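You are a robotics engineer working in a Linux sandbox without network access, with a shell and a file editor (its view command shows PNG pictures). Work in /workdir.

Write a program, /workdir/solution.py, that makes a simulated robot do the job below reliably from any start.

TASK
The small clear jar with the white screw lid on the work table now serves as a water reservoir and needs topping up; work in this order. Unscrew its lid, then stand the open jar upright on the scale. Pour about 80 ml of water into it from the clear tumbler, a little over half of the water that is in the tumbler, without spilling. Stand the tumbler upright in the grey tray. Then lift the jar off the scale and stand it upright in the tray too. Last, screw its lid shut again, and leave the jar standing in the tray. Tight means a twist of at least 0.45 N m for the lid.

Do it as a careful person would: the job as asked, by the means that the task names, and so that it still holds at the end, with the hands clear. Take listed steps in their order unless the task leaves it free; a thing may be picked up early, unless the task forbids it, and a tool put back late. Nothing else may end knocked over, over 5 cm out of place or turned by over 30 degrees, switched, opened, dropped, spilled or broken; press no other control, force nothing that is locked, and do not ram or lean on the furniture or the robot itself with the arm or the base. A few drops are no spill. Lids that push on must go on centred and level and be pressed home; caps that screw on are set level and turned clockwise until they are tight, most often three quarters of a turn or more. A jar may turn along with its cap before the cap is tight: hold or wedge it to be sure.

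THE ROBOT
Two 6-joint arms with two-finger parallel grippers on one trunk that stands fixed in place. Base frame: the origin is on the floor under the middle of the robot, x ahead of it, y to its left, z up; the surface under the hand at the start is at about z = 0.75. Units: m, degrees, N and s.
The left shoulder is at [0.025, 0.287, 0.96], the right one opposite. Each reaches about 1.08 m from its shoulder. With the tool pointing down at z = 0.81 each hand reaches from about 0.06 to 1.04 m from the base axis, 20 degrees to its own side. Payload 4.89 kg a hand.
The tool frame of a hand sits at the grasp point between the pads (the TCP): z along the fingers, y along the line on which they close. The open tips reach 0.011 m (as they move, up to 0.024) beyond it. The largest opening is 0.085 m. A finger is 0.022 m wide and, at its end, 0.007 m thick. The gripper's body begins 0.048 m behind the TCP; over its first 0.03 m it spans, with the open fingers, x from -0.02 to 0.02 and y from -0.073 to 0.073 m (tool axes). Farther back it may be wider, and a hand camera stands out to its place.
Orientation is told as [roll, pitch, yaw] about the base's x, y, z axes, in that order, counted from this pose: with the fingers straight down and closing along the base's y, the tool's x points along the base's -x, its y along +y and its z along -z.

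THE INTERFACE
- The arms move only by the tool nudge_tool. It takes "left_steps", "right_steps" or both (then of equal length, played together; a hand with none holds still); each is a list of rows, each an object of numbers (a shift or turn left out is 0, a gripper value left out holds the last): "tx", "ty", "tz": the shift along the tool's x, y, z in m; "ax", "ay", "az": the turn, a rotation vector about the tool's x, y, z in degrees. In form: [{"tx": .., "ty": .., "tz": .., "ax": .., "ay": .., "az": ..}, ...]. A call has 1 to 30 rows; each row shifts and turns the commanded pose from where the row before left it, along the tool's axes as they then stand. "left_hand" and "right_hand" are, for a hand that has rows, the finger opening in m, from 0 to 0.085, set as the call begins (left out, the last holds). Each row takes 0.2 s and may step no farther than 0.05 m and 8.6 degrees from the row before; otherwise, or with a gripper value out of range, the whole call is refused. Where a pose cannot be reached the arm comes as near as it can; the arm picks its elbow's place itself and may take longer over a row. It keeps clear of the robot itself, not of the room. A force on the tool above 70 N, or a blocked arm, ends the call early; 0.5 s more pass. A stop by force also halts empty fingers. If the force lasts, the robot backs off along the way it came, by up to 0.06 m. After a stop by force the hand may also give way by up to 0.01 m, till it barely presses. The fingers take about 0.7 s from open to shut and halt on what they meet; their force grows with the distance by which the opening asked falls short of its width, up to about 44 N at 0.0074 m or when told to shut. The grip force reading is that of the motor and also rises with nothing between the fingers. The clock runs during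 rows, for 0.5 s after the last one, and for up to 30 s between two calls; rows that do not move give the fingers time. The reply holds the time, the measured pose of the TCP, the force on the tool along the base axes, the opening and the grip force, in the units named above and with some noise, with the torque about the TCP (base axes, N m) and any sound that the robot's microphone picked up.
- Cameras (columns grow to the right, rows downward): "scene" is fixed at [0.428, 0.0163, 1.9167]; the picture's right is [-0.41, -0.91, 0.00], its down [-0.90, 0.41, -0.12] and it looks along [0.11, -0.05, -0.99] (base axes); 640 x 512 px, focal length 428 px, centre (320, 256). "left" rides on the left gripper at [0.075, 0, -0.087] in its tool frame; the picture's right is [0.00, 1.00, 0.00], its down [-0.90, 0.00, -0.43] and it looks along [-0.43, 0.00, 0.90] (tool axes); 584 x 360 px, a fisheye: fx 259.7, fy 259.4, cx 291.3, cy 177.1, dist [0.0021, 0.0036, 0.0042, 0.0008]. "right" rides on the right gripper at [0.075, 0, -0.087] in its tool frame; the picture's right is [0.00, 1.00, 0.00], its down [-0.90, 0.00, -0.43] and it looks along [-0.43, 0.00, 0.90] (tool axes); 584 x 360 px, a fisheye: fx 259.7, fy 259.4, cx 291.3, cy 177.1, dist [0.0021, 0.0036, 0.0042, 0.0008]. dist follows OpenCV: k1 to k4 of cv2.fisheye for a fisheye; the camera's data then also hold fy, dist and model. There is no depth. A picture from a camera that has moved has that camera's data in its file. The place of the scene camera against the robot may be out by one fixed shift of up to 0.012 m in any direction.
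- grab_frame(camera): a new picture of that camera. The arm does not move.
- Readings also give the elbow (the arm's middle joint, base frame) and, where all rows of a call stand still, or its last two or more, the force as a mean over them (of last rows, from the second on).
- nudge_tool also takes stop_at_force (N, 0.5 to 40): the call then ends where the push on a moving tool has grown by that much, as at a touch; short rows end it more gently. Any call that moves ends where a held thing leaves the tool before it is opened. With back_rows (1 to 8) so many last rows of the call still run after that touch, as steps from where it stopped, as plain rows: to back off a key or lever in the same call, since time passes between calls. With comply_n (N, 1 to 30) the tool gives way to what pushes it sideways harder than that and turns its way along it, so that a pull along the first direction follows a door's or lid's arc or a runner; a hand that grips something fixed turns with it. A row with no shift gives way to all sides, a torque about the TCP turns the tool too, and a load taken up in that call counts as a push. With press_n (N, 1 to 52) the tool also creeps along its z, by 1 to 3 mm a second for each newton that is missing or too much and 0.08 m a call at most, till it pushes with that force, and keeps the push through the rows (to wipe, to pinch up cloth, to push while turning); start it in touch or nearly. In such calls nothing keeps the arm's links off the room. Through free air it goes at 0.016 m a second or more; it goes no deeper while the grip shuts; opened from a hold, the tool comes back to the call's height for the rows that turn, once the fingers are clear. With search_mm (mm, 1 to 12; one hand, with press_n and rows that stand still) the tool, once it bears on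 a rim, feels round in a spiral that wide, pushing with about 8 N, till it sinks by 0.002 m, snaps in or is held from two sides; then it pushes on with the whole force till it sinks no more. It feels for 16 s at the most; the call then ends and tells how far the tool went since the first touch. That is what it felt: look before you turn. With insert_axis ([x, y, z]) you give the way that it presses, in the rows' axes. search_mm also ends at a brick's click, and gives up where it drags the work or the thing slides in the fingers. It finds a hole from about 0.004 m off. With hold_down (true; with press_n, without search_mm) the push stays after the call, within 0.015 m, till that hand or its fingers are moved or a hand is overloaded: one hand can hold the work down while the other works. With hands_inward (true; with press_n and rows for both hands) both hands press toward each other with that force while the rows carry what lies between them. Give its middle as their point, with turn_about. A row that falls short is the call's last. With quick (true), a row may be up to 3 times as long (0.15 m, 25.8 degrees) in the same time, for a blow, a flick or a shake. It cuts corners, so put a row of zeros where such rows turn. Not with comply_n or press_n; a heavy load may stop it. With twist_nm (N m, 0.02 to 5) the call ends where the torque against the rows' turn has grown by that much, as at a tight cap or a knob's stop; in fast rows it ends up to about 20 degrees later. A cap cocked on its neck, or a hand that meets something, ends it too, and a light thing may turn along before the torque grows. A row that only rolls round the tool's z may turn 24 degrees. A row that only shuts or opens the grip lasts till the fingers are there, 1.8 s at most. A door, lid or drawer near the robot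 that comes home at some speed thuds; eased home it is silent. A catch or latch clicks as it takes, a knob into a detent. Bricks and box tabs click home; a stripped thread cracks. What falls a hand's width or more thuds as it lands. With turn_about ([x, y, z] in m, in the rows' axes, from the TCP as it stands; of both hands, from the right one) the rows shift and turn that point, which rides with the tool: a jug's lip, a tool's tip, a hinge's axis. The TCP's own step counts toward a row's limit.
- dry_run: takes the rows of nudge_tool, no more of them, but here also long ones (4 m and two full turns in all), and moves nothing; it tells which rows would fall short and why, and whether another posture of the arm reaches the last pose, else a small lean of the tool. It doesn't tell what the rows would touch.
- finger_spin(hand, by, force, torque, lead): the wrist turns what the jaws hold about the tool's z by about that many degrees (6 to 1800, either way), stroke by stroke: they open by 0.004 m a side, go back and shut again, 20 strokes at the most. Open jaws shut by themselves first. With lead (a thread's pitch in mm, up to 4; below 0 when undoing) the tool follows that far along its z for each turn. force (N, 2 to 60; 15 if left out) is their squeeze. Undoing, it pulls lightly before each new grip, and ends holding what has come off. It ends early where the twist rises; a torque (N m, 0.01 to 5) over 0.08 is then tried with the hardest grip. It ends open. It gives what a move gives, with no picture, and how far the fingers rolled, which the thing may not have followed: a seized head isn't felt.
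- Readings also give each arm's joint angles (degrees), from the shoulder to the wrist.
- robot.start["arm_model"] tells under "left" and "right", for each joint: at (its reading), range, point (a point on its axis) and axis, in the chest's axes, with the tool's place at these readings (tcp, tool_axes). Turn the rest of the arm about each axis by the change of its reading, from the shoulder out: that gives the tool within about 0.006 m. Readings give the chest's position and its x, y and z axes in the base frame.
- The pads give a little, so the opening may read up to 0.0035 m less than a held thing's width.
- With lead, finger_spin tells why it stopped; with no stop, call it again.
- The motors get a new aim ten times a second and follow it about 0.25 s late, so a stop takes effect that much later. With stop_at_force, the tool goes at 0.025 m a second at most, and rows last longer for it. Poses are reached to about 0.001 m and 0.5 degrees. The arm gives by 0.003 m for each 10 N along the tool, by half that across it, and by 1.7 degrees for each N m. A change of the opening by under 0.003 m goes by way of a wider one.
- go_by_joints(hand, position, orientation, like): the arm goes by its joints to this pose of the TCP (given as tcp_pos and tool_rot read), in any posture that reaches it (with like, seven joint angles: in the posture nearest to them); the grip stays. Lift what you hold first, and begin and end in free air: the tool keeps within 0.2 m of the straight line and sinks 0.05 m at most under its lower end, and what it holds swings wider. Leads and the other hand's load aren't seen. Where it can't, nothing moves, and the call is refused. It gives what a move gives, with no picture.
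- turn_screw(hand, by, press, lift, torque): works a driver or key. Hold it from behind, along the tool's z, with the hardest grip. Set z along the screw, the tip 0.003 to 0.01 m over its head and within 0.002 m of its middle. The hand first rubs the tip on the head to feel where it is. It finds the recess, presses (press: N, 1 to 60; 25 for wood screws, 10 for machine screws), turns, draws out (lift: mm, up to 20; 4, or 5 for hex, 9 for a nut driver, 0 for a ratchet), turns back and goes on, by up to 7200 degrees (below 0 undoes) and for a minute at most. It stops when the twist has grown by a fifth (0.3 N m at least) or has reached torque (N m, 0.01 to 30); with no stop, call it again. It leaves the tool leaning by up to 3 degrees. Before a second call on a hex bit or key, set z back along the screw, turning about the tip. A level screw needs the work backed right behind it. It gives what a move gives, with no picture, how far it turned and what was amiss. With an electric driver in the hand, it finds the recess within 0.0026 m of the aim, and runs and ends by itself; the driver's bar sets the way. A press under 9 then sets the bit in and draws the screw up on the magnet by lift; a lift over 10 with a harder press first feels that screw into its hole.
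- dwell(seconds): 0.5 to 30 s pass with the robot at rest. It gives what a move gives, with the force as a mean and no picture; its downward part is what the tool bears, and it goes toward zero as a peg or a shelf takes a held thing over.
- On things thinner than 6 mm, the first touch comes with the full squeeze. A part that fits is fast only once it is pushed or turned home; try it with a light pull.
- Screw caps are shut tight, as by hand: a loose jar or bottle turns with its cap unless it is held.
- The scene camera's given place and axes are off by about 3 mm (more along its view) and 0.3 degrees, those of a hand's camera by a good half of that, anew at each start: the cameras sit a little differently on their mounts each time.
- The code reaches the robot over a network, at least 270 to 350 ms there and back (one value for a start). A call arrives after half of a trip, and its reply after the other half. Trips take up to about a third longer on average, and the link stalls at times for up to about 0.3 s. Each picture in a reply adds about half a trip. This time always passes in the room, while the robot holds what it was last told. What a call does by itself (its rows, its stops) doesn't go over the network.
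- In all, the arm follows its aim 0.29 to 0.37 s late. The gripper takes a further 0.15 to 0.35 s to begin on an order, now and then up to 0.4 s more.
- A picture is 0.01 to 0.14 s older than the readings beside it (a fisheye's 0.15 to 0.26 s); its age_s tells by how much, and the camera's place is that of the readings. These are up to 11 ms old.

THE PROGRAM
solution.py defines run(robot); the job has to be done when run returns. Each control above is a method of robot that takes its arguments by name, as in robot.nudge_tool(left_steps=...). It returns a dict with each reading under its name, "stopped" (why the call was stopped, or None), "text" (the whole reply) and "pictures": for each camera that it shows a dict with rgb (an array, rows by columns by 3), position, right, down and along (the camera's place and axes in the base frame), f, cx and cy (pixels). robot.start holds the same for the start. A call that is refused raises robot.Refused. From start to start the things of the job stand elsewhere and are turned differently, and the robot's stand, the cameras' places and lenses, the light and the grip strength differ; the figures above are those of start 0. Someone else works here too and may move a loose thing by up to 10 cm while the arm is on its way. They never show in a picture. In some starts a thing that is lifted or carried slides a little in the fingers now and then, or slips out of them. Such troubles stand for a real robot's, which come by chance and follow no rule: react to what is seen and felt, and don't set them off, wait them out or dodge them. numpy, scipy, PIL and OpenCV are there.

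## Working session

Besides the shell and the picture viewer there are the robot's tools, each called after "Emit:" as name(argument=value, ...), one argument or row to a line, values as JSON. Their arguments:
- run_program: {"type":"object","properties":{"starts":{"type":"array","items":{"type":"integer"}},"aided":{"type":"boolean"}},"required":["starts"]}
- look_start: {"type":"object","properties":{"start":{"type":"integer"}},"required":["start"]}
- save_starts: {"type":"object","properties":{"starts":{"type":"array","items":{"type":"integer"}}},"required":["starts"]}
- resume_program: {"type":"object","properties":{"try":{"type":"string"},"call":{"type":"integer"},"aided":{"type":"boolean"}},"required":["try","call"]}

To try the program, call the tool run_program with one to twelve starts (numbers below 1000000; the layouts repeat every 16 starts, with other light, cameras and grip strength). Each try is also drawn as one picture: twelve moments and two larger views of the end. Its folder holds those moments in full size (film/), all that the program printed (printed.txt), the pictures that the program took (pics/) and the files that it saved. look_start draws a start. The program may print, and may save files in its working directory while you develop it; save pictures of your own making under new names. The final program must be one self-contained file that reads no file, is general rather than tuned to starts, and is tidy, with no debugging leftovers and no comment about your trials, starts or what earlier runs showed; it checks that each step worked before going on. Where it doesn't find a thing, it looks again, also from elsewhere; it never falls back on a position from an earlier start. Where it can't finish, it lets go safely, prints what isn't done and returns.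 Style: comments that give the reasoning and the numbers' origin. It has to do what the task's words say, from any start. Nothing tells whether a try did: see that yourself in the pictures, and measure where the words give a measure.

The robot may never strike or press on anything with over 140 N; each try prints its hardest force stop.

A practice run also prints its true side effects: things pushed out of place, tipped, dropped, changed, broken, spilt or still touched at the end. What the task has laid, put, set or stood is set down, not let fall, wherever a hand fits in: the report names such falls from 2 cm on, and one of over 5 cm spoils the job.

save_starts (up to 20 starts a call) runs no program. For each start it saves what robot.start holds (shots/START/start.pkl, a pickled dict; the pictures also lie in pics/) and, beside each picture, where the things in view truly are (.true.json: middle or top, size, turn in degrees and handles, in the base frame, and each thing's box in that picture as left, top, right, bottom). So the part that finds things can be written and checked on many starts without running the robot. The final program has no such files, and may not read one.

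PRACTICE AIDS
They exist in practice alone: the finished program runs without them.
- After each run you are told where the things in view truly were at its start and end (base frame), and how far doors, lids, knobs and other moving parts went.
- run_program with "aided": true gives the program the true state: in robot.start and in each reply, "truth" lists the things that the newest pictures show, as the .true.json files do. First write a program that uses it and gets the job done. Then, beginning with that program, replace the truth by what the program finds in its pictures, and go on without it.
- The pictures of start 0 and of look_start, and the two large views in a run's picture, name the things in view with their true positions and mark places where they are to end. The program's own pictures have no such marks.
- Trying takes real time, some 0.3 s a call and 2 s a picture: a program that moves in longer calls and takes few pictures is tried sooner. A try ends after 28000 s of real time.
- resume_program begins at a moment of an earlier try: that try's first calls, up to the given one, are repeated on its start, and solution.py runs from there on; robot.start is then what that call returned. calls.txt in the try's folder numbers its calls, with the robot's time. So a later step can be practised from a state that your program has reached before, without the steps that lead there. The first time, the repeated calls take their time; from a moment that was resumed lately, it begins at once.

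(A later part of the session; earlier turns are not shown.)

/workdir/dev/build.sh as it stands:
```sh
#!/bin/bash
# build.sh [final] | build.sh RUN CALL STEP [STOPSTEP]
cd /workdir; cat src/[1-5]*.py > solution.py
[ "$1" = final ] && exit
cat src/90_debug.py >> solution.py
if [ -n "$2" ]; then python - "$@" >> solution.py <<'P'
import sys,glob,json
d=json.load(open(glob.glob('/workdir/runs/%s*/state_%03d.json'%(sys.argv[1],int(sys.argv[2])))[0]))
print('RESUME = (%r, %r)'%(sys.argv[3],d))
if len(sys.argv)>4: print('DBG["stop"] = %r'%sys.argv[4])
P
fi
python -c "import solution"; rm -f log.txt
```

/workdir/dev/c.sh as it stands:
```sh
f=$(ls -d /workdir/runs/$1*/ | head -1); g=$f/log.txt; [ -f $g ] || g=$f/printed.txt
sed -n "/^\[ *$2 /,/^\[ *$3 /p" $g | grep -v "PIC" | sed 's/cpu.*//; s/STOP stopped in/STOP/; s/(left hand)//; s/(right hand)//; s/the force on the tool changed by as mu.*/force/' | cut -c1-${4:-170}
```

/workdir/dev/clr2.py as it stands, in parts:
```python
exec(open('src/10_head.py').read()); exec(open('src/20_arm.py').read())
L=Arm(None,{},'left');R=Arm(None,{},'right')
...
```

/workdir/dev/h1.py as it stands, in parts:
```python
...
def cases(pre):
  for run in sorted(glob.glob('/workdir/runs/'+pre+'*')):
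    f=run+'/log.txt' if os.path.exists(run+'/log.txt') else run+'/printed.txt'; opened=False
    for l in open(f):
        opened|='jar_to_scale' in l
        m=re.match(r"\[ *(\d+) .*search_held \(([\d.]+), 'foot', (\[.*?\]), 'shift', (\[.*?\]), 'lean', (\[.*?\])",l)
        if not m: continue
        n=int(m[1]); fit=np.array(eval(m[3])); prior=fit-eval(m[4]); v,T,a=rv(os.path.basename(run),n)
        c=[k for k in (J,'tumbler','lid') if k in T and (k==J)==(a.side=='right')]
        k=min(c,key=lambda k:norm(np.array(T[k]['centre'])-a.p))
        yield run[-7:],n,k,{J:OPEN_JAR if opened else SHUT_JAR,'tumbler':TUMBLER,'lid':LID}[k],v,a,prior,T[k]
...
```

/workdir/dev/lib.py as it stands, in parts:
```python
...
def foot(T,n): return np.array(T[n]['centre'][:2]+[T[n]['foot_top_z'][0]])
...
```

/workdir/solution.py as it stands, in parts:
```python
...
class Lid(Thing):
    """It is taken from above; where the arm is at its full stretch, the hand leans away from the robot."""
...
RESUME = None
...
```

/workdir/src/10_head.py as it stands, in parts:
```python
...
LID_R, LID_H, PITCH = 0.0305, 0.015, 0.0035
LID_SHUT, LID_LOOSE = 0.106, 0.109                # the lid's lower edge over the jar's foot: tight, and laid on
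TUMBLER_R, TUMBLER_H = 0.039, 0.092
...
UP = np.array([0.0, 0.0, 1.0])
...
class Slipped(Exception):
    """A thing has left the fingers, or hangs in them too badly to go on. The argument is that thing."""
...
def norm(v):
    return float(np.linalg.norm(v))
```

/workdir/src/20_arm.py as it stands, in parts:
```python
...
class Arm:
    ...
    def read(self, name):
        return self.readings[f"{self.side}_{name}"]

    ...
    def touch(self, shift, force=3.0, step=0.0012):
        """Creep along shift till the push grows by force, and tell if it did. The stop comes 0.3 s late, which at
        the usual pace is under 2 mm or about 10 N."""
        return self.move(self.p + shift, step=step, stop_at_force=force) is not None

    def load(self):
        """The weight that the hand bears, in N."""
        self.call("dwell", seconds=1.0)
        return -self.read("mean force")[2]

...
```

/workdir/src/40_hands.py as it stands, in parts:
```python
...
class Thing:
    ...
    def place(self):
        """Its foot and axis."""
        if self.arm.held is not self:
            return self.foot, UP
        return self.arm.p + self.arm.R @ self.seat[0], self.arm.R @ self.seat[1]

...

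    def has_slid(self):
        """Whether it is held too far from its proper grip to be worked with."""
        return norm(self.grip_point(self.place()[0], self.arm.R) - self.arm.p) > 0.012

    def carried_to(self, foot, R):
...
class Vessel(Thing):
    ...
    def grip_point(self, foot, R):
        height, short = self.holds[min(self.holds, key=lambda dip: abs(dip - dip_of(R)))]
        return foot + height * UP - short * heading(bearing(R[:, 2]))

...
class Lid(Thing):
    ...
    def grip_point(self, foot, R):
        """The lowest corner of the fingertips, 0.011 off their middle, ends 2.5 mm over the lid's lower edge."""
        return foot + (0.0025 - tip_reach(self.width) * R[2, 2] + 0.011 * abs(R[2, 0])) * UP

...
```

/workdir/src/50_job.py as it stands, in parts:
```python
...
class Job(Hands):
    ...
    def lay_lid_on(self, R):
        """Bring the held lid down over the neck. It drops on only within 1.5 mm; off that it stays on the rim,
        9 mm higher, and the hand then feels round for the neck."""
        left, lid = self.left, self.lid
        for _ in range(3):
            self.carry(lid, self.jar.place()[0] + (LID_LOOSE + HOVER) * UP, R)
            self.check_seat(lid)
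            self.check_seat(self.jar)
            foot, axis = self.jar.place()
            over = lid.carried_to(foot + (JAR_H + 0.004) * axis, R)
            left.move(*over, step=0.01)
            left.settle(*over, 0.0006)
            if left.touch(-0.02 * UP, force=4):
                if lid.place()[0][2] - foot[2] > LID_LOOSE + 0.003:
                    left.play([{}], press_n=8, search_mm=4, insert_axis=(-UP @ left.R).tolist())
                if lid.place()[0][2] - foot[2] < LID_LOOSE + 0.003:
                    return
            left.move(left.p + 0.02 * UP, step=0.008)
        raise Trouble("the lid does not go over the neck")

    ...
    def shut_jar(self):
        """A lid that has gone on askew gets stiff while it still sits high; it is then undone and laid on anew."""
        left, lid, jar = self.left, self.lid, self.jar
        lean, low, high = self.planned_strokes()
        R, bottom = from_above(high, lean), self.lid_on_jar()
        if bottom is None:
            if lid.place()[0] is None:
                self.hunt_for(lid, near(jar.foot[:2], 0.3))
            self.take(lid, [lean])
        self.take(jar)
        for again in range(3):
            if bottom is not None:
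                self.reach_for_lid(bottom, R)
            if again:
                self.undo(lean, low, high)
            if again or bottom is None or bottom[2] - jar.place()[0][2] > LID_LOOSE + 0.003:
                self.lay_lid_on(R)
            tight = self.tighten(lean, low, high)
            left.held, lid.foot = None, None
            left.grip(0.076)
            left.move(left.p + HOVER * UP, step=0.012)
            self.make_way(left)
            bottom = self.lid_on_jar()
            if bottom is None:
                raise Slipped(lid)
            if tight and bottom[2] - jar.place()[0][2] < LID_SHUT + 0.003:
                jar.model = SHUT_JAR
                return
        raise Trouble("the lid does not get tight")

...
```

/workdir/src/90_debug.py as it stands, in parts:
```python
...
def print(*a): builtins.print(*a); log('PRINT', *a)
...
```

```bash
cd /workdir && grep -n "=====" runs/021_start3/log.txt | tail -3; awk '/===== shut_jar/,0' runs/021_start3/log.txt | sed 's/cpu.*//; s/STOP stopped in/STOP/' | cut -c1-170 | head -90; bash dev/c.sh 021_start8 31 52
```

```text
135:[ 97 267.0] ===== jar_to_tray
160:[115 319.1] ===== shut_jar
246:[183 467.4] ===== leave_jar
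[115 319.1] ===== shut_jar
[115 319.1] planned_strokes (0, -115, 60) 
[116 319.1] PIC right
[116 319.1] lid_on_jar (None, 'jar', [0.9009, 0.1913, 0.754]) 
[116 319.1] choose_grip ('lid', 0, 0) 
[117 325.4]   L 10  p [0.4794, 0.2793, 0.872] w 0.0852 F [0.0, -0.1, 0.4] Tz 0.0  
[118 325.4] PIC left
[118 325.4] sight ('lid', True, [0.4791, 0.2796, 0.75], [(0.46, [0.4791, 0.2796]), (0.46, [0.4791, 0.2796])]) 
[119 328.2]   L 4  p [0.4794, 0.2792, 0.8034] w 0.0852 F [-0.2, -0.5, 0.8] Tz 0.03  
[120 328.2] PIC left
[120 328.2] sight ('lid', True, [0.4794, 0.2795, 0.75], [(0.46, [0.4793, 0.2795]), (0.46, [0.4794, 0.2795])]) 
[121 331.9]   L 9 {'stop_at_force': 5} p [0.4786, 0.2815, 0.7705] w 0.0852 F [-0.1, 0.1, -0.3] Tz 0.0  
[122 331.9] PIC left
[122 331.9] sight ('lid', True, [0.4792, 0.2801, 0.75], [(0.31, [0.4792, 0.2801]), (0.31, [0.4792, 0.28])]) 
[123 334.4]   L 2  p [0.4791, 0.279, 0.7705] w 0.0852 F [0.0, 0.5, 0.0] Tz 0.02  
[124 335.7]   L 2  p [0.4792, 0.2793, 0.7716] w 0.0852 F [-0.4, -0.1, 0.2] Tz -0.02  
[125 338.1]   L 1 {'left_hand': 0.0} p [0.4792, 0.2797, 0.7717] w 0.0606 F [0.3, 0.4, -0.5] Tz -0.01  
[126 338.1] PIC right
[126 338.1] sight ('jar', True, [0.9008, 0.1913, 0.754], [(0.39, [0.9008, 0.1913]), (0.39, [0.9009, 0.1913])]) 
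[127 341.5]   R 1 {'right_hand': 0.0} p [0.8958, 0.189, 0.8314] w 0.0706 F [-0.3, -0.3, -0.4] Tz -0.01  
[128 345.9]   L 17  p [0.8996, 0.195, 0.9135] w 0.0596 F [0.1, 0.9, -0.8] Tz 0.01  
[129 345.9] PIC left
[129 345.9] search_held (0.45, 'foot', [0.9, 0.1959, 0.9048], 'shift', [0.0004, 0.0008, 0.013], 'lean', [-0.9, -1.0]) 
[130 345.9] PIC right
[130 345.9] search_held (0.37, 'foot', [0.8998, 0.1914, 0.7534], 'shift', [-0.0007, -0.0004, -0.0006], 'lean', [0.7, 0.4]) 
[131 350.0]   L 5  p [0.9006, 0.1902, 0.8863] w 0.0596 F [-0.2, 0.2, -0.2] Tz -0.01  
[132 351.3]   L 2  p [0.9019, 0.1921, 0.8846] w 0.0596 F [-0.3, -0.6, 0.0] Tz -0.01  
[133 352.6]   L 2  p [0.9016, 0.1908, 0.8837] w 0.0596 F [-0.4, -0.1, 0.5] Tz 0.03  
[134 353.9]   L 2  p [0.9004, 0.1911, 0.8845] w 0.0596 F [0.4, 0.0, 0.5] Tz -0.01  
[135 355.2]   L 2  p [0.9016, 0.191, 0.8845] w 0.0596 F [0.6, -0.1, 0.6] Tz -0.01  
[136 358.7]   L 19 {'stop_at_force': 4} p [0.9011, 0.1906, 0.8717] w 0.0596 F [0.3, -0.2, -0.2] Tz -0.02 STOP row 13 (left hand): the force on the tool changed by as muc 
[136 358.7] lay_lid_on [-0.0003, -0.0011, 0.1095] 
[137 360.8]   L 17 {'twist_nm': 0.25} p [0.9008, 0.1902, 0.8714] w 0.0596 F [-0.2, -1.3, 0.3] Tz -0.33 STOP row 7 (left hand): the torque grew by the amount asked; the 
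[138 362.7]   L 5  p [0.9007, 0.1905, 0.8714] w 0.0596 F [-0.5, -1.3, 0.1] Tz 0.37  
[139 364.6]   L 5  p [0.9006, 0.1908, 0.8711] w 0.0596 F [-0.6, -0.9, -0.3] Tz 0.05  
[140 366.3]   L 25 {'twist_nm': 0.25} p [0.9008, 0.1901, 0.8712] w 0.0596 F [-0.1, -0.8, -0.4] Tz -0.05 STOP row 5 (left hand): the torque grew by the amount asked; the 
[141 368.2]   L 5  p [0.9011, 0.1905, 0.8712] w 0.0596 F [-1.9, -0.4, 0.7] Tz 0.5  
[142 370.1]   L 5  p [0.9009, 0.1906, 0.8711] w 0.0596 F [-1.6, 0.0, 0.1] Tz 0.07  
[143 372.0]   L 21 {'twist_nm': 0.25} p [0.9008, 0.191, 0.8711] w 0.0596 F [1.0, -0.7, -0.1] Tz -0.21 STOP row 6 (left hand): the torque grew by the amount asked; the 
[144 373.9]   L 5  p [0.9006, 0.1914, 0.8709] w 0.0596 F [-0.7, -2.3, 1.6] Tz 0.66  
[144 373.9] tighten True 
[145 375.6]   L 1 {'left_hand': 0.076} p [0.9009, 0.1923, 0.8703] w 0.0769 F [0.8, 0.2, -0.3] Tz 0.01  
[146 377.5]   L 5  p [0.9006, 0.1912, 0.9016] w 0.0769 F [0.7, -0.3, 0.4] Tz -0.02  
[147 382.0]   L 17  p [0.521, 0.4712, 1.1199] w 0.0769 F [0.5, -0.2, -0.2] Tz 0.01  
[148 382.0] PIC right
[148 382.0] lid_on_jar ([0.9004, 0.1893, 0.8626], 'jar', [0.9024, 0.1908, 0.7533]) 
[149 387.3]   L 17  p [0.9017, 0.1886, 0.9119] w 0.0769 F [0.0, -0.1, -0.1] Tz 0.04  
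[150 389.2]   L 5  p [0.8998, 0.1912, 0.885] w 0.0769 F [0.2, 0.1, -0.5] Tz 0.0  
[151 390.5]   L 2  p [0.8996, 0.1901, 0.8833] w 0.0769 F [0.0, -0.4, -0.1] Tz -0.04  
[152 391.8]   L 2  p [0.9006, 0.1887, 0.8833] w 0.0769 F [0.5, -0.1, 0.0] Tz 0.0  
[153 393.1]   L 2  p [0.9009, 0.1897, 0.8845] w 0.0769 F [0.7, 0.0, -0.3] Tz 0.01  
[154 395.4]   L 1 {'left_hand': 0.0} p [0.9012, 0.1897, 0.8848] w 0.0611 F [0.8, -0.4, -0.2] Tz 0.0  
[155 397.4]   L 6 {'stop_at_force': 7} p [0.9016, 0.1898, 0.887] w 0.0611 F [-0.7, 0.6, -2.3] Tz -0.02 STOP row 6 (left hand): the force on the tool changed by as much 
[156 398.9]   L 3  p [0.9011, 0.19, 0.8863] w 0.0611 F [0.7, -0.3, 0.4] Tz -0.01  
[157 400.4]   L 1 {'left_hand': 0.073} p [0.9007, 0.1896, 0.8861] w 0.0739 F [-0.1, 0.0, 0.7] Tz -0.01  
[158 405.9]   L 23  p [0.9007, 0.1905, 0.8854] w 0.0739 F [-0.4, 0.9, 0.7] Tz -0.01  
[159 407.2]   L 2  p [0.9018, 0.19, 0.8868] w 0.0739 F [0.1, -0.1, 0.4] Tz 0.0  
[160 408.5]   L 2  p [0.9033, 0.191, 0.8851] w 0.0739 F [0.3, 0.2, 0.2] Tz -0.01  
[161 410.8]   L 1 {'left_hand': 0.0} p [0.903, 0.1914, 0.8854] w 0.0612 F [-0.1, 2.0, 0.5] Tz 0.02  
[162 413.3]   L 8  p [0.9032, 0.1911, 0.8855] w 0.0612 F [-2.2, 1.6, 1.7] Tz -0.07  
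[163 418.6]   L 22  p [0.9016, 0.1912, 0.8865] w 0.0612 F [-0.6, -2.1, 0.6] Tz -0.02  
[164 420.7]   L 6 {'stop_at_force': 7} p [0.9019, 0.1911, 0.8939] w 0.0612 F [-0.4, 0.9, -0.2] Tz 0.02  
[165 422.6]   L 5  p [0.9022, 0.1911, 0.9168] w 0.0612 F [-0.6, 1.1, -0.2] Tz 0.05  
[166 424.1]   L 3  p [0.9029, 0.191, 0.9149] w 0.0612 F [-0.4, 0.6, 0.3] Tz -0.01  
[167 424.1] PIC left
[167 424.1] search_held (0.46, 'foot', [0.9033, 0.1917, 0.8929], 'shift', [0.0002, 0.0003, -0.0007], 'lean', [-0.4, -1.0]) 
[168 424.1] PIC right
[168 424.1] search_held (0.39, 'foot', [0.9011, 0.1902, 0.7556], 'shift', [-0.0015, -0.0008, 0.0002], 'lean', [0.7, 0.4]) 
[169 428.5]   L 4  p [0.902, 0.1904, 0.8997] w 0.0612 F [-0.4, 0.1, 0.6] Tz 0.05  
[170 432.8]   L 19 {'stop_at_force': 4} p [0.9021, 0.1899, 0.8849] w 0.0612 F [-1.3, 0.6, 0.3] Tz -0.01 STOP row 17 (left hand): the force on the tool changed by as muc 
[170 432.8] lay_lid_on [-0.0006, -0.0006, 0.109] 
[171 437.1]   L 17 {'twist_nm': 0.25} p [0.9015, 0.1917, 0.8836] w 0.0612 F [-0.4, -2.7, -0.1] Tz 0.05  
[172 441.4]   L 17 {'twist_nm': 0.25} p [0.9022, 0.1915, 0.8825] w 0.0612 F [1.1, -3.1, -0.1] Tz 0.04  
[173 442.9]   L 1 {'left_hand': 0.073} p [0.9023, 0.192, 0.8821] w 0.0726 F [0.3, 0.3, 0.1] Tz 0.0  
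[174 448.4]   L 23  p [0.9014, 0.1922, 0.8827] w 0.0726 F [-0.2, -0.2, 0.6] Tz -0.01  
[175 449.7]   L 2  p [0.9032, 0.1908, 0.8824] w 0.0726 F [-0.7, 0.1, -0.1] Tz -0.01  
[176 452.0]   L 1 {'left_hand': 0.0} p [0.9029, 0.1911, 0.8825] w 0.0614 F [-1.1, 0.1, 0.6] Tz 0.02  
[177 455.9]   L 17 {'twist_nm': 0.25} p [0.9032, 0.1904, 0.8816] w 0.0614 F [-1.6, 0.8, 4.0] Tz -0.42 STOP row 16 (left hand): the torque grew by the amount asked; th 
[178 457.9]   L 5  p [0.9031, 0.1901, 0.8816] w 0.0614 F [-0.8, -2.2, 0.5] Tz 0.53  
[179 459.6]   L 4  p [0.9028, 0.19, 0.8815] w 0.0614 F [0.5, -1.6, 0.5] Tz 0.73  
[179 459.6] tighten True 
[180 461.1]   L 1 {'left_hand': 0.076} p [0.9028, 0.19, 0.8815] w 0.0757 F [0.7, -0.4, 0.7] Tz -0.03  
[181 462.9]   L 5  p [0.9028, 0.1908, 0.9114] w 0.0757 F [0.4, -0.2, 0.0] Tz -0.01  
[182 467.4]   L 17  p [0.5209, 0.4681, 1.1193] w 0.0757 F [0.4, 0.3, -1.2] Tz 0.03  
[183 467.4] PIC right
[183 467.4] lid_on_jar ([0.901, 0.1898, 0.8606], 'jar', [0.9024, 0.1904, 0.7534]) 
[183 467.4] ===== leave_jar
[184 469.9]   R 1 {'right_hand': 0.085} p [0.8969, 0.1877, 0.8313] w 0.0849 F [0.1, -0.7, 0.3] Tz 0.0  
[185 472.2]   R 7  p [0.8343, 0.1545, 0.8467] w 0.0849 F [0.1, 0.0, 0.0] Tz -0.01  
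[186 472.2] PIC right
[ 31  96.1]   L 22 {'stop_at_force': 3.0} p [0.4409, 0.1601, 0.7711] w 0.0608 F [1.0, 0.4, 0.9] Tz -0.03 STOP row 8 : force
[ 32  97.9]   L 1 {'left_hand': 0.085} p [0.4409, 0.1601, 0.7711] w 0.0855 F [-1.0, -0.3, 0.7] Tz 0.0  
[ 33 100.6]   L 8  p [0.4396, 0.1596, 0.8508] w 0.0855 F [-0.4, 0.3, 0.5] Tz 0.02  
[ 34 100.6] sight ('lid', True, [0.4392, 0.1598, 0.75], [(0.4, [0.4392, 0.1598]), (0.38, [0.4397, 0.161])]) 
[ 34 100.6] ===== jar_to_scale
[ 35 105.4]   L 13  p [0.5213, 0.4706, 1.1204] w 0.0855 F [0.5, 0.6, 0.2] Tz -0.01  
[ 36 109.6]   L 0  p [0.6397, 0.4702, 1.0803] w 0.0855 F [0.1, -0.7, 0.5] Tz 0.01  
[ 37 112.0]   R 5  p [0.4829, -0.088, 0.8661] w 0.0658 F [-0.2, 0.2, 0.1] Tz -0.02  
[ 38 113.9] dwell {'left_contact_force': [-0.1, 0.1, -0.5], 'left_mean force': [0.06, 0.06, -0.06], 'right_contact_force': [0.1, 0.6, 0.4], 'right_mean force': [0.12, -0.
[ 39 113.9] search_held (0.27, 'foot', [0.5011, -0.0769, 0.7492], 'shift', [0.013, 0.0083, -0.0392], 'lean', [0.5, 0.4]) 
[ 39 113.9] PRINT The jar slipped; taking it again.
[ 40 116.8]   R 4 {'stop_at_force': 3.0} p [0.4833, -0.0885, 0.8661] w 0.053 F [0.1, -0.1, 0.4] Tz 0.01 STOP row 3 : force
[ 41 118.6]   R 1 {'right_hand': 0.085} p [0.4832, -0.0885, 0.8662] w 0.0853 F [0.1, -0.6, 0.2] Tz 0.03  
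[ 42 121.1]   R 7  p [0.425, -0.1251, 0.8812] w 0.0853 F [-0.2, 0.2, 1.1] Tz 0.02  
[ 42 121.1] choose_grip ('jar', 1, -150) 
[ 43 123.2]   R 4  p [0.435, -0.1144, 0.9293] w 0.0853 F [-0.9, 0.1, 0.3] Tz -0.01  
[ 44 123.2] sight ('jar', True, [0.502, -0.0759, 0.75], [(0.35, [0.502, -0.0759]), (0.35, [0.502, -0.0759])]) 
[ 45 126.4]   R 5  p [0.4361, -0.1143, 0.8414] w 0.0853 F [0.0, 0.0, 0.6] Tz -0.03  
[ 46 126.4] sight ('jar', True, [0.502, -0.0762, 0.75], [(0.42, [0.502, -0.0762]), (0.42, [0.502, -0.0762])]) 
[ 47 130.4]   R 8  p [0.497, -0.0783, 0.8276] w 0.0853 F [0.4, 0.1, 0.2] Tz -0.05  
[ 48 130.4] sight ('jar', True, [0.5018, -0.0757, 0.75], [(0.39, [0.5019, -0.0757]), (0.39, [0.5018, -0.0757])]) 
[ 49 133.9]   R 1 {'right_hand': 0.0} p [0.4969, -0.0787, 0.8279] w 0.0699 F [0.1, -0.5, 0.9] Tz 0.02  
[ 50 136.4]   R 5  p [0.4975, -0.0784, 0.8663] w 0.0699 F [-0.3, -0.2, -2.1] Tz 0.01  
[ 51 138.3] dwell {'left_contact_force': [0.5, 0.4, -0.4], 'left_mean force': [-0.01, 0.2, -0.12], 'right_contact_force': [0.2, -0.1, -2.3], 'right_mean force': [-0.05, -
[ 52 151.1]   R 17 {'stop_at_force': 2} p [0.7221, 0.1107, 0.8642] w 0.0699 F [0.2, 0.0, -2.6] Tz 0.01  
```

```bash
cd /workdir && for r in runs/021_* runs/020_*; do echo -n "$r: "; awk '/===== shut_jar/,0' $r/log.txt | grep search_held | head -2 | sed "s/.*search_held//; s/cpu.*//; s/'foot', \[[^]]*\], //" | tr '\n' ' '; echo; done; python - <<'P'
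import sys,glob,pickle,os
import numpy as np
for run in sorted(glob.glob('/workdir/runs/021_*')):
    f=sorted(glob.glob(run+'/[0-9]*_right_.pkl'))[-2]
    d=pickle.load(open(f,'rb')); T={t['name']:t for t in d['truth']}
    print(run[-7:],[(k,T[k].get('foot_top_z'),T[k].get('yaw')) for k in ('lid','silica gel jar') if k in T])
P
```

```text
runs/021_start11:  (0.47, 'shift', [0.0001, 0.0002, -0.0007], 'lean', [-0.2, -0.3])   (0.33, 'shift', [0.0007, 0.0004, -0.001], 'lean', [0.2, 0.1])  
runs/021_start13:  (0.43, 'shift', [0.0006, -0.0003, -0.0005], 'lean', [-0.3, -0.0])   (0.42, 'shift', [-0.0002, -0.0002, 0.0001], 'lean', [0.1, 0.1])  
runs/021_start14:  (0.44, 'shift', [0.0, 0.0001, -0.0005], 'lean', [-0.7, -0.6])   (0.39, 'shift', [-0.0007, -0.0004, -0.0003], 'lean', [0.6, 0.3])  
runs/021_start15:  (0.45, 'shift', [0.0012, 0.0007, -0.0006], 'lean', [0.4, 0.1])   (0.32, 'shift', [0.0019, 0.0016, -0.0018], 'lean', [-0.1, -0.2])  
runs/021_start16:  (0.38, 'shift', [0.0007, 0.0005, -0.0007], 'lean', [-1.3, -0.6])   (0.4, 'shift', [-0.0008, -0.0008, -0.0003], 'lean', [0.5, 0.5])  
runs/021_start17:  (0.44, 'shift', [0.0002, 0.0003, -0.0003], 'lean', [-0.2, -0.4])   (0.42, 'shift', [-0.001, -0.0006, -0.0002], 'lean', [0.6, 0.3])  
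runs/021_start18:  (0.49, 'shift', [0.0009, 0.0005, -0.0001], 'lean', [0.1, 0.3])   (0.36, 'shift', [0.0001, 0.0001, -0.0008], 'lean', [0.3, 0.3])  
runs/021_start3:  (0.45, 'shift', [0.0004, 0.0008, 0.013], 'lean', [-0.9, -1.0])   (0.37, 'shift', [-0.0007, -0.0004, -0.0006], 'lean', [0.7, 0.4])  
runs/021_start4:  (0.43, 'shift', [0.003, 0.0011, -0.0007], 'lean', [-0.4, -0.2])   (0.32, 'shift', [0.0009, 0.0009, -0.0012], 'lean', [0.0, -0.0])  
runs/021_start6:  (0.42, 'shift', [0.0004, 0.0007, -0.0008], 'lean', [-0.2, -0.4])   (0.42, 'shift', [-0.0, -0.0, 0.0003], 'lean', [0.0, -0.0])  
runs/021_start7:  (0.47, 'shift', [0.0005, 0.0009, -0.001], 'lean', [-0.2, -0.5])   (0.41, 'shift', [-0.0017, -0.001, -0.0001], 'lean', [0.9, 0.5])  
runs/021_start8:  (0.41, 'shift', [0.0003, 0.0005, 0.0003], 'lean', [-0.2, -0.6])   (0.36, 'shift', [0.0003, 0.0002, -0.0008], 'lean', [0.3, 0.1])  
runs/020_start4:  (0.45, 'shift', [0.0019, 0.0007, -0.0004], 'lean', [-0.1, 0.0])   (0.38, 'shift', [-0.001, -0.001, 0.0002], 'lean', [0.4, 0.3])  
start11 [('lid', [0.861, 0.876], 125.0), ('silica gel jar', [0.754, 0.872], 69.0)]
start13 [('lid', [0.861, 0.876], -119.0), ('silica gel jar', [0.754, 0.872], -62.0)]
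start14 [('lid', [0.861, 0.876], -121.0), ('silica gel jar', [0.754, 0.872], -140.0)]
start15 [('lid', [0.861, 0.876], 112.0), ('silica gel jar', [0.754, 0.872], -94.0)]
start16 [('lid', [0.861, 0.876], -150.0), ('silica gel jar', [0.754, 0.872], -101.0)]
start17 [('lid', [0.861, 0.876], 60.0), ('silica gel jar', [0.754, 0.872], -16.0)]
start18 [('lid', [0.861, 0.876], 32.0), ('silica gel jar', [0.754, 0.872], 89.0)]
_start3 [('lid', [0.861, 0.876], 42.0), ('silica gel jar', [0.754, 0.872], -87.0)]
_start4 [('lid', [0.861, 0.876], -71.0), ('silica gel jar', [0.754, 0.872], 21.0)]
_start6 [('lid', [0.861, 0.876], -50.0), ('silica gel jar', [0.754, 0.872], -134.0)]
_start7 [('lid', [0.861, 0.876], 74.0), ('silica gel jar', [0.754, 0.872], 33.0)]
_start8 [('lid', [0.861, 0.876], -168.0), ('silica gel jar', [0.754, 0.872], 109.0)]
```

```bash
cd /workdir && python - <<'P'
def sub(f,a,b):
    s=open(f).read(); assert s.count(a)==1,(f,a,s.count(a)); open(f,'w').write(s.replace(a,b))
sub('src/40_hands.py','''    def has_slid(self):
        """Whether it is held too far from its proper grip to be worked with."""
        return norm(self.grip_point(self.place()[0], self.arm.R) - self.arm.p) > 0.012
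''','''    def has_slid(self, by=0.012):
        """Whether it is held too far from its proper grip to be worked with."""
        return norm(self.grip_point(self.place()[0], self.arm.R) - self.arm.p) > by
''')
sub('src/50_job.py','''            if left.touch(-0.02 * UP, force=4):
''','''            if left.touch(-0.02 * UP, force=4):
                # Fingertips that have come to reach below the lid's edge would clamp the jar's neck as well.
                if lid.has_slid(0.005):
                    raise Slipped(lid)
''')
sub('src/50_job.py','''            if tight and bottom[2] - jar.place()[0][2] < LID_SHUT + 0.003:''',
'''            if tight and bottom[2] - jar.foot[2] < (LID_SHUT + LID_LOOSE) / 2:''')
sub('src/10_head.py','LID_SHUT, LID_LOOSE = 0.106, 0.109                #','LID_SHUT, LID_LOOSE = 0.1065, 0.1092              #')
P
grep -n "LID_SHUT\|LID_LOOSE" src/[1-5]*.py; grep -h "lid_on_jar (\[" runs/019*/printed.txt runs/02[01]*/log.txt | sed 's/.*lid_on_jar (//' | awk -F'[],[]' '{print $4}' | sort | uniq -c | tr '\n' ' '; sed -n '/^\[115 /,/^\[117 /p' runs/021_start3/log.txt | head -3; ls runs/021_start3 | grep state
```

```text
src/10_head.py:19:LID_SHUT, LID_LOOSE = 0.1065, 0.1092              # the lid's lower edge over the jar's foot: tight, and laid on
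src/35_models.py:6:ON_JAR = np.array([0, LID_SHUT, 0, 0, 0])
src/35_models.py:14:SHUT_JAR = Round(JAR_R, LID_SHUT + LID_H, 0.18, BODY_EDGES + [LID_EDGES + ON_JAR], "blank", LID_TOP + ON_JAR)
src/50_job.py:71:                p = self.lid.grip_point(foot + LID_LOOSE * UP, R)
src/50_job.py:296:            self.carry(lid, self.jar.place()[0] + (LID_LOOSE + HOVER) * UP, R)
src/50_job.py:307:                if lid.place()[0][2] - foot[2] > LID_LOOSE + 0.003:
src/50_job.py:309:                if lid.place()[0][2] - foot[2] < LID_LOOSE + 0.003:
src/50_job.py:348:            if again or bottom is None or bottom[2] - jar.place()[0][2] > LID_LOOSE + 0.003:
src/50_job.py:358:            if tight and bottom[2] - jar.foot[2] < (LID_SHUT + LID_LOOSE) / 2:
      1  0.8557       4  0.8558       5  0.856       1  0.8561       4  0.8562       2  0.8563       2  0.8564       1  0.8566       2  0.8567       1  0.8568       1  0.8603       2  0.8605       4  0.8606       6  0.8607       3  0.8608       3  0.8609       1  0.8626 [115 319.1] PIC right
[115 319.1] sight ('jar', True, [0.9009, 0.1913, 0.754], [(0.39, [0.9009, 0.1913]), (0.39, [0.9009, 0.1913])]) cpu 0.7
[115 319.1] ===== shut_jar
state_000.json
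state_051.json
state_062.json
state_085.json
state_097.json
state_115.json
state_183.json
```

```bash
cd /workdir && python - <<'P'
def sub(f,a,b,n=1):
    s=open(f).read(); assert s.count(a)==n,(f,a,s.count(a)); open(f,'w').write(s.replace(a,b))
sub('src/50_job.py','lid.place()[0][2] - foot[2]','lid.place()[0][2] - self.jar.foot[2]',2)
sub('src/50_job.py','bottom[2] - jar.place()[0][2] > LID_LOOSE','bottom[2] - jar.foot[2] > LID_LOOSE')
P
bash dev/build.sh 021_start3 115 shut_jar; tail -c 300 solution.py
```

```text
.00739, -0.28224]], 'held': False, 'slant': 16, 'model': 'TUMBLER'}, 'lid': {'foot': [0.47921, 0.27987, 0.75], 'seat': [[-6e-05, -0.0, 0.02195], [-0.00349, 0.00698, -0.99997]], 'held': False, 'slant': 0, 'model': 'LID'}}, 'other': {'lid_is_loose': True, 'tare': 184, 'brimming': 64.66666666666667}})
```

Emit:
resume_program(
  try="021_start3",
  call=115,
  aided=true,
)

```text
start 3: the program ran to its end; ended at 400 s after 38 calls; force stops 0; side effects: none; picture: runs/022_start3/film.png
truly, at the start (base frame, m): silica gel jar middle [0.434, -0.3, 0.809], turned -170.0 degrees; kitchen scale pan top [0.728, 0.06, 0.768], turned -90.0 degrees; tumbler middle [0.48, 0.128, 0.796], turned -138.0 degrees; print tray top [0.933, 0.224, 0.753], turned -95.0 degrees; lid middle [0.434, -0.3, 0.864], turned -170.0 degrees; printed gear middle [0.64, -0.182, 0.759], turned -56.0 degrees; printed gear middle [0.66, -0.13, 0.759], turned -90.0 degrees; printed gear middle [0.688, -0.175, 0.759], turned -73.0 degrees; hex key middle [0.7, 0.26, 0.752], turned -10.0 degrees; pliers middle [0.688, -0.408, 0.758], turned -20.0 degrees
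truly, at the end (base frame, m): silica gel jar middle [0.9, 0.192, 0.813], turned -84.0 degrees; kitchen scale pan top [0.728, 0.06, 0.768], turned -90.0 degrees; tumbler middle [0.917, 0.299, 0.8], turned -148.0 degrees; print tray top [0.933, 0.224, 0.753], turned -94.0 degrees; sanding block middle [0.66, -0.52, 0.765], turned 5.0 degrees; pliers middle [0.688, -0.408, 0.758], turned -20.0 degrees; marker pen middle [0.645, -0.66, 0.759], turned -78.0 degrees; sponge middle [0.835, -0.535, 0.766]; scrap cup middle [0.79, -0.67, 0.783], turned -90.0 degrees; printed gear middle [0.64, -0.182, 0.759], turned -56.0 degrees; support scrap middle [0.807, -0.67, 0.76], turned -10.0 degrees; printed gear middle [0.688, -0.175, 0.759], turned -73.0 degrees; printed gear middle [0.66, -0.13, 0.759], turned -90.0 degrees; rubber stamp middle [0.65, -0.8, 0.789], turned -90.0 degrees
truly, parts that move: kitchen scale tare button slides from 0 (shut) to 2 (open) mm: -0 at the start, -0 to -0 on the way, -0 at the end
Done.
```

```bash
cd /workdir && bash dev/c.sh 022_start3 125 160 150 | head -50; cat runs/021_start3/calls.txt | sed -n 120,132p
```

```text
[125 331.4] sight ('jar', True, [0.9007, 0.1918, 0.754], [(0.38, [0.9007, 0.1918]), (0.38, [0.9007, 0.1918])]) 
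[126 335.0]   R 1 {'right_hand': 0.0} p [0.896, 0.1896, 0.8309] w 0.0714 F [0.0, 0.5, -0.2] Tz 0.0  
[127 339.4]   L 17  p [0.9006, 0.1944, 0.9154] w 0.0608 F [0.3, -0.4, 0.2] Tz -0.01  
[128 339.4] search_held (0.44, 'foot', [0.9007, 0.1946, 0.8934], 'shift', [0.0005, 0.0009, -0.0006], 'lean', [-0.4, -0.5]) 
[129 339.4] search_held (0.41, 'foot', [0.8994, 0.1914, 0.7536], 'shift', [-0.0011, -0.0006, -0.0004], 'lean', [0.7, 0.4]) 
[130 343.3]   L 4  p [0.9016, 0.1913, 0.8982] w 0.0608 F [-0.8, 0.8, 0.0] Tz 0.0  
[131 344.6]   L 2  p [0.9002, 0.1916, 0.8984] w 0.0608 F [0.9, 0.4, 0.5] Tz -0.03  
[132 345.9]   L 2  p [0.9008, 0.1933, 0.897] w 0.0608 F [0.3, 0.1, 1.2] Tz -0.01  
[133 347.2]   L 2  p [0.9007, 0.1921, 0.8968] w 0.0608 F [0.7, -0.3, -0.2] Tz 0.0  
[134 348.5]   L 2  p [0.8999, 0.1912, 0.898] w 0.0608 F [-0.4, 0.1, 0.0] Tz 0.02  
[135 351.9]   L 19 {'stop_at_force': 4} p [0.9003, 0.1916, 0.8849] w 0.0608 F [0.6, -0.3, 0.1] Tz -0.03 STOP row 13 : force
[135 351.9] lay_lid_on [-0.0001, -0.0004, 0.1093] 
[136 356.4]   L 17 {'twist_nm': 0.25} p [0.9, 0.1925, 0.8838] w 0.0608 F [0.6, 0.4, -1.5] Tz 0.0  
[137 360.7]   L 17 {'twist_nm': 0.25} p [0.9015, 0.1931, 0.8827] w 0.0608 F [-0.7, -0.2, -0.6] Tz 0.08  
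[138 362.2]   L 1 {'left_hand': 0.073} p [0.9016, 0.1931, 0.8827] w 0.0737 F [-0.3, -0.6, -0.2] Tz 0.01  
[139 367.7]   L 23  p [0.9017, 0.1933, 0.8822] w 0.0737 F [-0.6, -0.5, 0.7] Tz 0.0  
[140 369.0]   L 2  p [0.9013, 0.1913, 0.8837] w 0.0737 F [-1.1, -0.4, 0.5] Tz 0.03  
[141 370.3]   L 2  p [0.9004, 0.1924, 0.8816] w 0.0737 F [-1.0, 0.2, 0.7] Tz 0.05  
[142 372.6]   L 1 {'left_hand': 0.0} p [0.9007, 0.1925, 0.8819] w 0.0613 F [1.0, 0.1, 0.4] Tz 0.02  
[143 376.6]   L 17 {'twist_nm': 0.25} p [0.9004, 0.1922, 0.8811] w 0.0613 F [1.3, -0.4, 0.3] Tz -0.4 STOP row 16 : the torque grew by the amount asked
[144 378.5]   L 5  p [0.9003, 0.1926, 0.8811] w 0.0613 F [-0.1, -2.2, 2.5] Tz 0.54  
[145 380.2]   L 4  p [0.9003, 0.1923, 0.881] w 0.0613 F [0.6, -1.5, 0.9] Tz 0.69  
[145 380.2] tighten True 
[146 381.7]   L 1 {'left_hand': 0.076} p [0.9005, 0.1934, 0.8807] w 0.0759 F [-0.6, 0.5, 0.5] Tz -0.02  
[147 383.6]   L 5  p [0.9009, 0.1932, 0.9107] w 0.0759 F [-0.2, -0.8, -0.6] Tz 0.0  
[148 387.8]   L 16  p [0.5206, 0.4683, 1.1206] w 0.0759 F [0.6, 0.6, 0.3] Tz 0.03  
[149 387.8] lid_on_jar ([0.8996, 0.1912, 0.8605], 'jar', [0.9006, 0.1922, 0.7535]) 
[149 387.8] ===== leave_jar
[150 390.3]   R 1 {'right_hand': 0.085} p [0.8957, 0.1895, 0.8309] w 0.0852 F [-0.6, -0.1, -0.5] Tz -0.02  
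[151 392.6]   R 7  p [0.8341, 0.1558, 0.8466] w 0.0852 F [-0.2, 0.5, -0.1] Tz 0.0  
[152 392.6] sight ('jar', True, [0.9004, 0.1916, 0.754], [(0.43, [0.9004, 0.1916]), (0.43, [0.9004, 0.1916])]) 
[153 399.6]   R 23  p [0.6219, -0.4521, 1.0475] w 0.0852 F [0.5, 0.3, -0.6] Tz 0.02  
[153 399.6] PRINT Done.
[153 399.6] end
120 328.5 s grab_frame
121 331.9 s nudge_tool
122 332.2 s grab_frame
123 334.4 s nudge_tool
124 335.7 s nudge_tool
125 338.1 s nudge_tool
126 338.3 s grab_frame
127 341.5 s nudge_tool
128 345.9 s nudge_tool
129 346.2 s grab_frame
130 347.1 s grab_frame
131 350.0 s nudge_tool
132 351.3 s nudge_tool
```

```bash
cd /workdir && bash dev/build.sh 021_start3 115 shut_jar && cat >> solution.py <<'P'
RESUME[1]['n']=128; RESUME[1]['things']['lid']['held']=True; RESUME[1]['things']['jar']['held']=True
P
python -c "
import solution; print(solution.RESUME[1]['things'])"; rm -f log.txt
```

```text
{'jar': {'foot': [0.9009, 0.19128, 0.754], 'seat': [[-0.07718, -0.0, 0.00683], [0.99982, -0.00191, -0.0191]], 'held': True, 'slant': 1, 'model': 'OPEN_JAR'}, 'tumbler': {'foot': [0.91764, 0.29863, 0.754], 'seat': [[-0.04985, 1e-05, 0.01882], [0.95931, -0.00739, -0.28224]], 'held': False, 'slant': 16, 'model': 'TUMBLER'}, 'lid': {'foot': [0.47921, 0.27987, 0.75], 'seat': [[-6e-05, -0.0, 0.02195], [-0.00349, 0.00698, -0.99997]], 'held': True, 'slant': 0, 'model': 'LID'}}
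```

Emit:
resume_program(
  try="021_start3",
  call=128,
  aided=true,
)

```text
start 3: the program ran to its end; ended at 405 s after 26 calls; force stops 0; side effects: none; picture: runs/023_start3/film.png
truly, at the start (base frame, m): silica gel jar middle [0.434, -0.3, 0.809], turned -170.0 degrees; kitchen scale pan top [0.728, 0.06, 0.768], turned -90.0 degrees; tumbler middle [0.48, 0.128, 0.796], turned -138.0 degrees; print tray top [0.933, 0.224, 0.753], turned -95.0 degrees; lid middle [0.434, -0.3, 0.864], turned -170.0 degrees; printed gear middle [0.64, -0.182, 0.759], turned -56.0 degrees; printed gear middle [0.66, -0.13, 0.759], turned -90.0 degrees; printed gear middle [0.688, -0.175, 0.759], turned -73.0 degrees; hex key middle [0.7, 0.26, 0.752], turned -10.0 degrees; pliers middle [0.688, -0.408, 0.758], turned -20.0 degrees
truly, at the end (base frame, m): silica gel jar middle [0.901, 0.193, 0.813], turned -84.0 degrees; kitchen scale pan top [0.728, 0.06, 0.768], turned -90.0 degrees; tumbler middle [0.917, 0.299, 0.8], turned -148.0 degrees; print tray top [0.933, 0.224, 0.753], turned -94.0 degrees; sanding block middle [0.66, -0.52, 0.765], turned 5.0 degrees; pliers middle [0.688, -0.408, 0.758], turned -20.0 degrees; marker pen middle [0.645, -0.66, 0.759], turned -78.0 degrees; sponge middle [0.835, -0.535, 0.766]; scrap cup middle [0.79, -0.67, 0.783], turned -90.0 degrees; printed gear middle [0.64, -0.182, 0.759], turned -56.0 degrees; support scrap middle [0.807, -0.67, 0.76], turned -10.0 degrees; printed gear middle [0.688, -0.175, 0.759], turned -73.0 degrees; printed gear middle [0.66, -0.13, 0.759], turned -90.0 degrees; rubber stamp middle [0.65, -0.8, 0.789], turned -90.0 degrees
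truly, parts that move: kitchen scale tare button slides from 0 (shut) to 2 (open) mm: -0 at the start, -0 to -0 on the way, -0 at the end
Done.
```

```bash
cd /workdir && bash dev/c.sh 023_start3 128 160 150 | head -24; head -c 600 runs/023_start3/calls.txt; echo; sed -n 124,131p runs/023_start3/calls.txt
```

```text
[128   0.0] ===== shut_jar
[128   0.0] planned_strokes (0, -115, 60) 
[129   0.0] lid_on_jar (None, 'jar', [0.9006, 0.1918, 0.7536]) 
[130 344.6]   L 3  p [0.9005, 0.1909, 0.9159] w 0.0613 F [0.8, -0.3, -0.6] Tz 0.02  
[131 344.6] search_held (0.45, 'foot', [0.9005, 0.1911, 0.8934], 'shift', [0.0001, 0.0001, -0.0006], 'lean', [-0.3, -0.3]) 
[132 344.6] search_held (0.39, 'foot', [0.9002, 0.1915, 0.7533], 'shift', [-0.0006, -0.0003, -0.0003], 'lean', [0.5, 0.5]) 
[133 348.5]   L 4  p [0.9029, 0.1927, 0.8987] w 0.0613 F [-0.3, 0.0, 0.5] Tz 0.0  
[134 349.8]   L 2  p [0.9016, 0.1918, 0.8967] w 0.0613 F [-0.7, 0.6, -0.8] Tz 0.02  
[135 351.1]   L 2  p [0.9007, 0.1921, 0.8981] w 0.0613 F [0.2, 0.3, 0.2] Tz 0.0  
[136 352.4]   L 2  p [0.9017, 0.1922, 0.8981] w 0.0613 F [0.4, -0.4, -0.7] Tz 0.0  
[137 355.0]   L 19 {'stop_at_force': 4} p [0.9024, 0.1915, 0.8936] w 0.0613 F [0.7, -0.3, 0.0] Tz 0.0 STOP row 9 : force
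[138 359.4]   L 1 {'press_n': 8, 'search_mm': 4} p [0.9005, 0.1919, 0.8851] w 0.0613 F [0.2, -0.3, 0.2] Tz 0.02 STOP row 1 : it sank and bears again, 
[138 359.4] time: 359.4
left_tcp_pos: [0.9005, 0.1919, 0.8851]
left_tool_rot: [0.3, -0.3, 60.3]
left_contact_force: [0.2, -0.3, 0.2]
left_mean force: [-0.23, 0.34, 6.25]
left_ft_torque: [-0.01, 0.04, 0.02]
left_width: 0.0613
left_grip_force: 48.5
left_joint angles: [6.4, 60.9, 0.0, 34.8, 95.5, 90.4, 66.8]
left_
[138 359.4] lay_lid_on [-0.0003, -0.0001, 0.1093] 
[139 363.7]   L 17 {'twist_nm': 0.25} p [0.9002, 0.1927, 0.8839] w 0.0613 F [-0.6, 0.0, -1.1] Tz 0.03  
1 13.3 s nudge_tool
2 15.9 s nudge_tool
3 19.9 s go_by_joints
4 24.4 s nudge_tool
5 24.6 s grab_frame
6 27.4 s nudge_tool
7 27.7 s grab_frame
8 31.2 s nudge_tool
9 31.5 s grab_frame
10 33.9 s nudge_tool
11 36.2 s nudge_tool
12 36.9 s grab_frame
13 41.4 s nudge_tool
14 43.2 s dwell
15 53.1 s nudge_tool
16 54.9 s dwell
17 56.2 s nudge_tool
18 59.3 s nudge_tool
19 61.3 s nudge_tool
20 63.2 s nudge_tool
21 65.5 s nudge_tool
22 68.9 s nudge_tool
23 69.2 s grab_frame
24 72.0 s nudge_tool
25 72.3 s grab_frame
26 75.7 s nudge_tool
27 76.0 s grab_frame
28 78.2 s nudge_tool
29 80.5 s nudge_tool
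30 80.8 
124 331.4 s nudge_tool
125 333.7 s nudge_tool
126 334.0 s grab_frame
127 337.2 s nudge_tool
128 341.6 s nudge_tool
129 342.3 s grab_frame
130 344.6 s nudge_tool
131 344.9 s grab_frame
```

```bash
cd /workdir && bash dev/build.sh 021_start3 115 shut_jar && cat >> solution.py <<'P'
_once=[1]
Lid.has_slid=lambda s,by: bool(_once and _once.pop())
P
```

```text
(no output)
```

Emit:
resume_program(
  try="021_start3",
  call=115,
  aided=true,
)

```text
start 3: the program ran to its end; ended at 416 s after 46 calls; force stops 0; side effects: none; picture: runs/024_start3/film.png
truly, at the start (base frame, m): silica gel jar middle [0.434, -0.3, 0.809], turned -170.0 degrees; kitchen scale pan top [0.728, 0.06, 0.768], turned -90.0 degrees; tumbler middle [0.48, 0.128, 0.796], turned -138.0 degrees; print tray top [0.933, 0.224, 0.753], turned -95.0 degrees; lid middle [0.434, -0.3, 0.864], turned -170.0 degrees; printed gear middle [0.64, -0.182, 0.759], turned -56.0 degrees; printed gear middle [0.66, -0.13, 0.759], turned -90.0 degrees; printed gear middle [0.688, -0.175, 0.759], turned -73.0 degrees; hex key middle [0.7, 0.26, 0.752], turned -10.0 degrees; pliers middle [0.688, -0.408, 0.758], turned -20.0 degrees
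truly, at the end (base frame, m): silica gel jar middle [0.901, 0.192, 0.813], turned -84.0 degrees; kitchen scale pan top [0.728, 0.06, 0.768], turned -90.0 degrees; tumbler middle [0.917, 0.299, 0.8], turned -148.0 degrees; print tray top [0.933, 0.224, 0.753], turned -95.0 degrees; sanding block middle [0.66, -0.52, 0.765], turned 5.0 degrees; pliers middle [0.688, -0.408, 0.758], turned -20.0 degrees; marker pen middle [0.645, -0.66, 0.759], turned -78.0 degrees; sponge middle [0.835, -0.535, 0.766]; scrap cup middle [0.79, -0.67, 0.783], turned -90.0 degrees; printed gear middle [0.64, -0.182, 0.759], turned -56.0 degrees; support scrap middle [0.807, -0.67, 0.76], turned -10.0 degrees; printed gear middle [0.688, -0.175, 0.759], turned -73.0 degrees; printed gear middle [0.66, -0.13, 0.759], turned -90.0 degrees; rubber stamp middle [0.65, -0.8, 0.789], turned -90.0 degrees
truly, parts that move: kitchen scale tare button slides from 0 (shut) to 2 (open) mm: -0 at the start, -0 to -0 on the way, -0 at the end
The lid slipped; taking it again.
Done.
```

```bash
cd /workdir && bash dev/c.sh 024_start3 126 170 150 | head -50
```

```text
[126 338.6]   L 19  p [0.8995, 0.1893, 0.9137] w 0.0606 F [0.5, -0.4, -0.4] Tz 0.0  
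[127 338.6] search_held (0.45, 'foot', [0.9002, 0.1904, 0.8919], 'shift', [0.0004, 0.0006, -0.0012], 'lean', [-0.4, -0.8]) 
[128 338.6] search_held (0.41, 'foot', [0.8996, 0.1914, 0.7535], 'shift', [-0.001, -0.0006, -0.0005], 'lean', [0.7, 0.4]) 
[129 342.5]   L 4  p [0.9017, 0.1925, 0.8966] w 0.0606 F [0.1, 0.5, 0.2] Tz 0.03  
[130 343.8]   L 2  p [0.9004, 0.192, 0.897] w 0.0606 F [-0.5, 0.0, -0.6] Tz -0.03  
[131 345.1]   L 2  p [0.9002, 0.1909, 0.8982] w 0.0606 F [0.0, 0.1, 0.6] Tz -0.03  
[132 346.4]   L 2  p [0.9006, 0.1921, 0.8969] w 0.0606 F [-1.1, 1.0, -0.5] Tz 0.02  
[133 347.7]   L 2  p [0.9005, 0.1911, 0.8961] w 0.0606 F [0.8, -0.3, -0.6] Tz -0.02  
[134 351.5]   L 19 {'stop_at_force': 4} p [0.9, 0.1908, 0.8842] w 0.0606 F [-0.2, 0.3, 1.1] Tz 0.01 STOP row 15 : force
[134 351.5] PRINT The lid slipped; taking it again.
[135 352.8]   L 21 {'stop_at_force': 3.0} p [0.9001, 0.1906, 0.8842] w 0.0606 F [-0.9, 0.5, 0.0] Tz 0.01 STOP row 3 : force
[136 354.5]   L 1 {'left_hand': 0.085} p [0.9012, 0.1906, 0.884] w 0.085 F [0.0, -0.3, 1.2] Tz 0.0  
[137 357.0]   L 8  p [0.9011, 0.191, 0.9631] w 0.085 F [0.6, 0.4, 0.0] Tz -0.01  
[137 357.0] planned_strokes (0, -115, 60) 
[138 357.0] lid_on_jar ([0.9002, 0.1915, 0.8633], 'jar', [0.9009, 0.1922, 0.7535]) 
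[139 360.3]   L 4  p [0.8998, 0.1914, 0.9153] w 0.085 F [-0.5, -0.3, 0.0] Tz -0.01  
[140 362.2]   L 5  p [0.9006, 0.1923, 0.8854] w 0.085 F [0.2, -0.3, 0.0] Tz 0.0  
[141 363.5]   L 2  p [0.9002, 0.1911, 0.8854] w 0.085 F [0.1, 0.3, 0.0] Tz -0.01  
[142 365.6]   L 1 {'left_hand': 0.0} p [0.9001, 0.1909, 0.8857] w 0.0607 F [-0.1, -0.1, 0.1] Tz -0.01  
[143 369.9]   L 17 {'twist_nm': 0.25} p [0.8991, 0.1927, 0.8848] w 0.0607 F [-0.3, 2.3, 4.4] Tz 0.1  
[144 374.2]   L 17 {'twist_nm': 0.25} p [0.9007, 0.1937, 0.8841] w 0.0607 F [3.6, 1.8, 3.0] Tz 0.07  
[145 376.6]   L 1 {'left_hand': 0.073} p [0.9009, 0.194, 0.8841] w 0.0728 F [-0.3, 0.1, -0.3] Tz 0.01  
[146 382.1]   L 23  p [0.9, 0.1925, 0.8822] w 0.0728 F [0.1, -0.6, 0.5] Tz 0.01  
[147 383.4]   L 2  p [0.9009, 0.192, 0.8819] w 0.0728 F [0.4, -0.8, 0.1] Tz -0.02  
[148 384.7]   L 2  p [0.9014, 0.1928, 0.884] w 0.0728 F [-0.6, 1.5, -0.7] Tz 0.03  
[149 386.0]   L 2  p [0.9012, 0.1928, 0.883] w 0.0728 F [0.2, 0.2, -0.3] Tz 0.0  
[150 388.3]   L 1 {'left_hand': 0.0} p [0.9005, 0.1924, 0.8839] w 0.0612 F [-0.1, -2.8, 2.3] Tz 0.03  
[151 392.2]   L 17 {'twist_nm': 0.25} p [0.9004, 0.1919, 0.883] w 0.0612 F [-0.9, 1.2, 1.5] Tz -0.37 STOP row 16 : the torque grew by the amount asked
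[152 394.1]   L 5  p [0.9007, 0.1919, 0.883] w 0.0612 F [0.6, 0.7, 0.6] Tz 0.54  
[153 395.8]   L 4  p [0.9007, 0.1916, 0.8829] w 0.0612 F [1.6, 0.1, 0.8] Tz 0.73  
[153 395.8] tighten True 
[154 397.3]   L 1 {'left_hand': 0.076} p [0.9007, 0.1916, 0.8829] w 0.0759 F [-0.3, 0.2, 0.1] Tz 0.0  
[155 399.2]   L 5  p [0.9009, 0.1919, 0.9129] w 0.0759 F [0.2, 0.0, 0.1] Tz -0.02  
[156 403.4]   L 16  p [0.5206, 0.4705, 1.1211] w 0.0759 F [0.4, -0.1, -0.7] Tz -0.02  
[157 403.4] lid_on_jar ([0.9004, 0.1907, 0.8604], 'jar', [0.9011, 0.1915, 0.7534]) 
[157 403.4] ===== leave_jar
[158 406.0]   R 1 {'right_hand': 0.085} p [0.8964, 0.1889, 0.8309] w 0.0851 F [0.4, -0.7, 0.5] Tz -0.01  
[159 408.3]   R 7  p [0.837, 0.1548, 0.8457] w 0.0851 F [0.6, -0.1, 0.7] Tz 0.02  
[160 408.3] sight ('jar', True, [0.9013, 0.1912, 0.754], [(0.43, [0.9013, 0.1912]), (0.43, [0.9013, 0.1912])]) 
[161 415.4]   R 23  p [0.6202, -0.4518, 1.0475] w 0.0851 F [-0.1, 0.6, 0.0] Tz 0.0  
[161 415.4] PRINT Done.
[161 415.4] end
```

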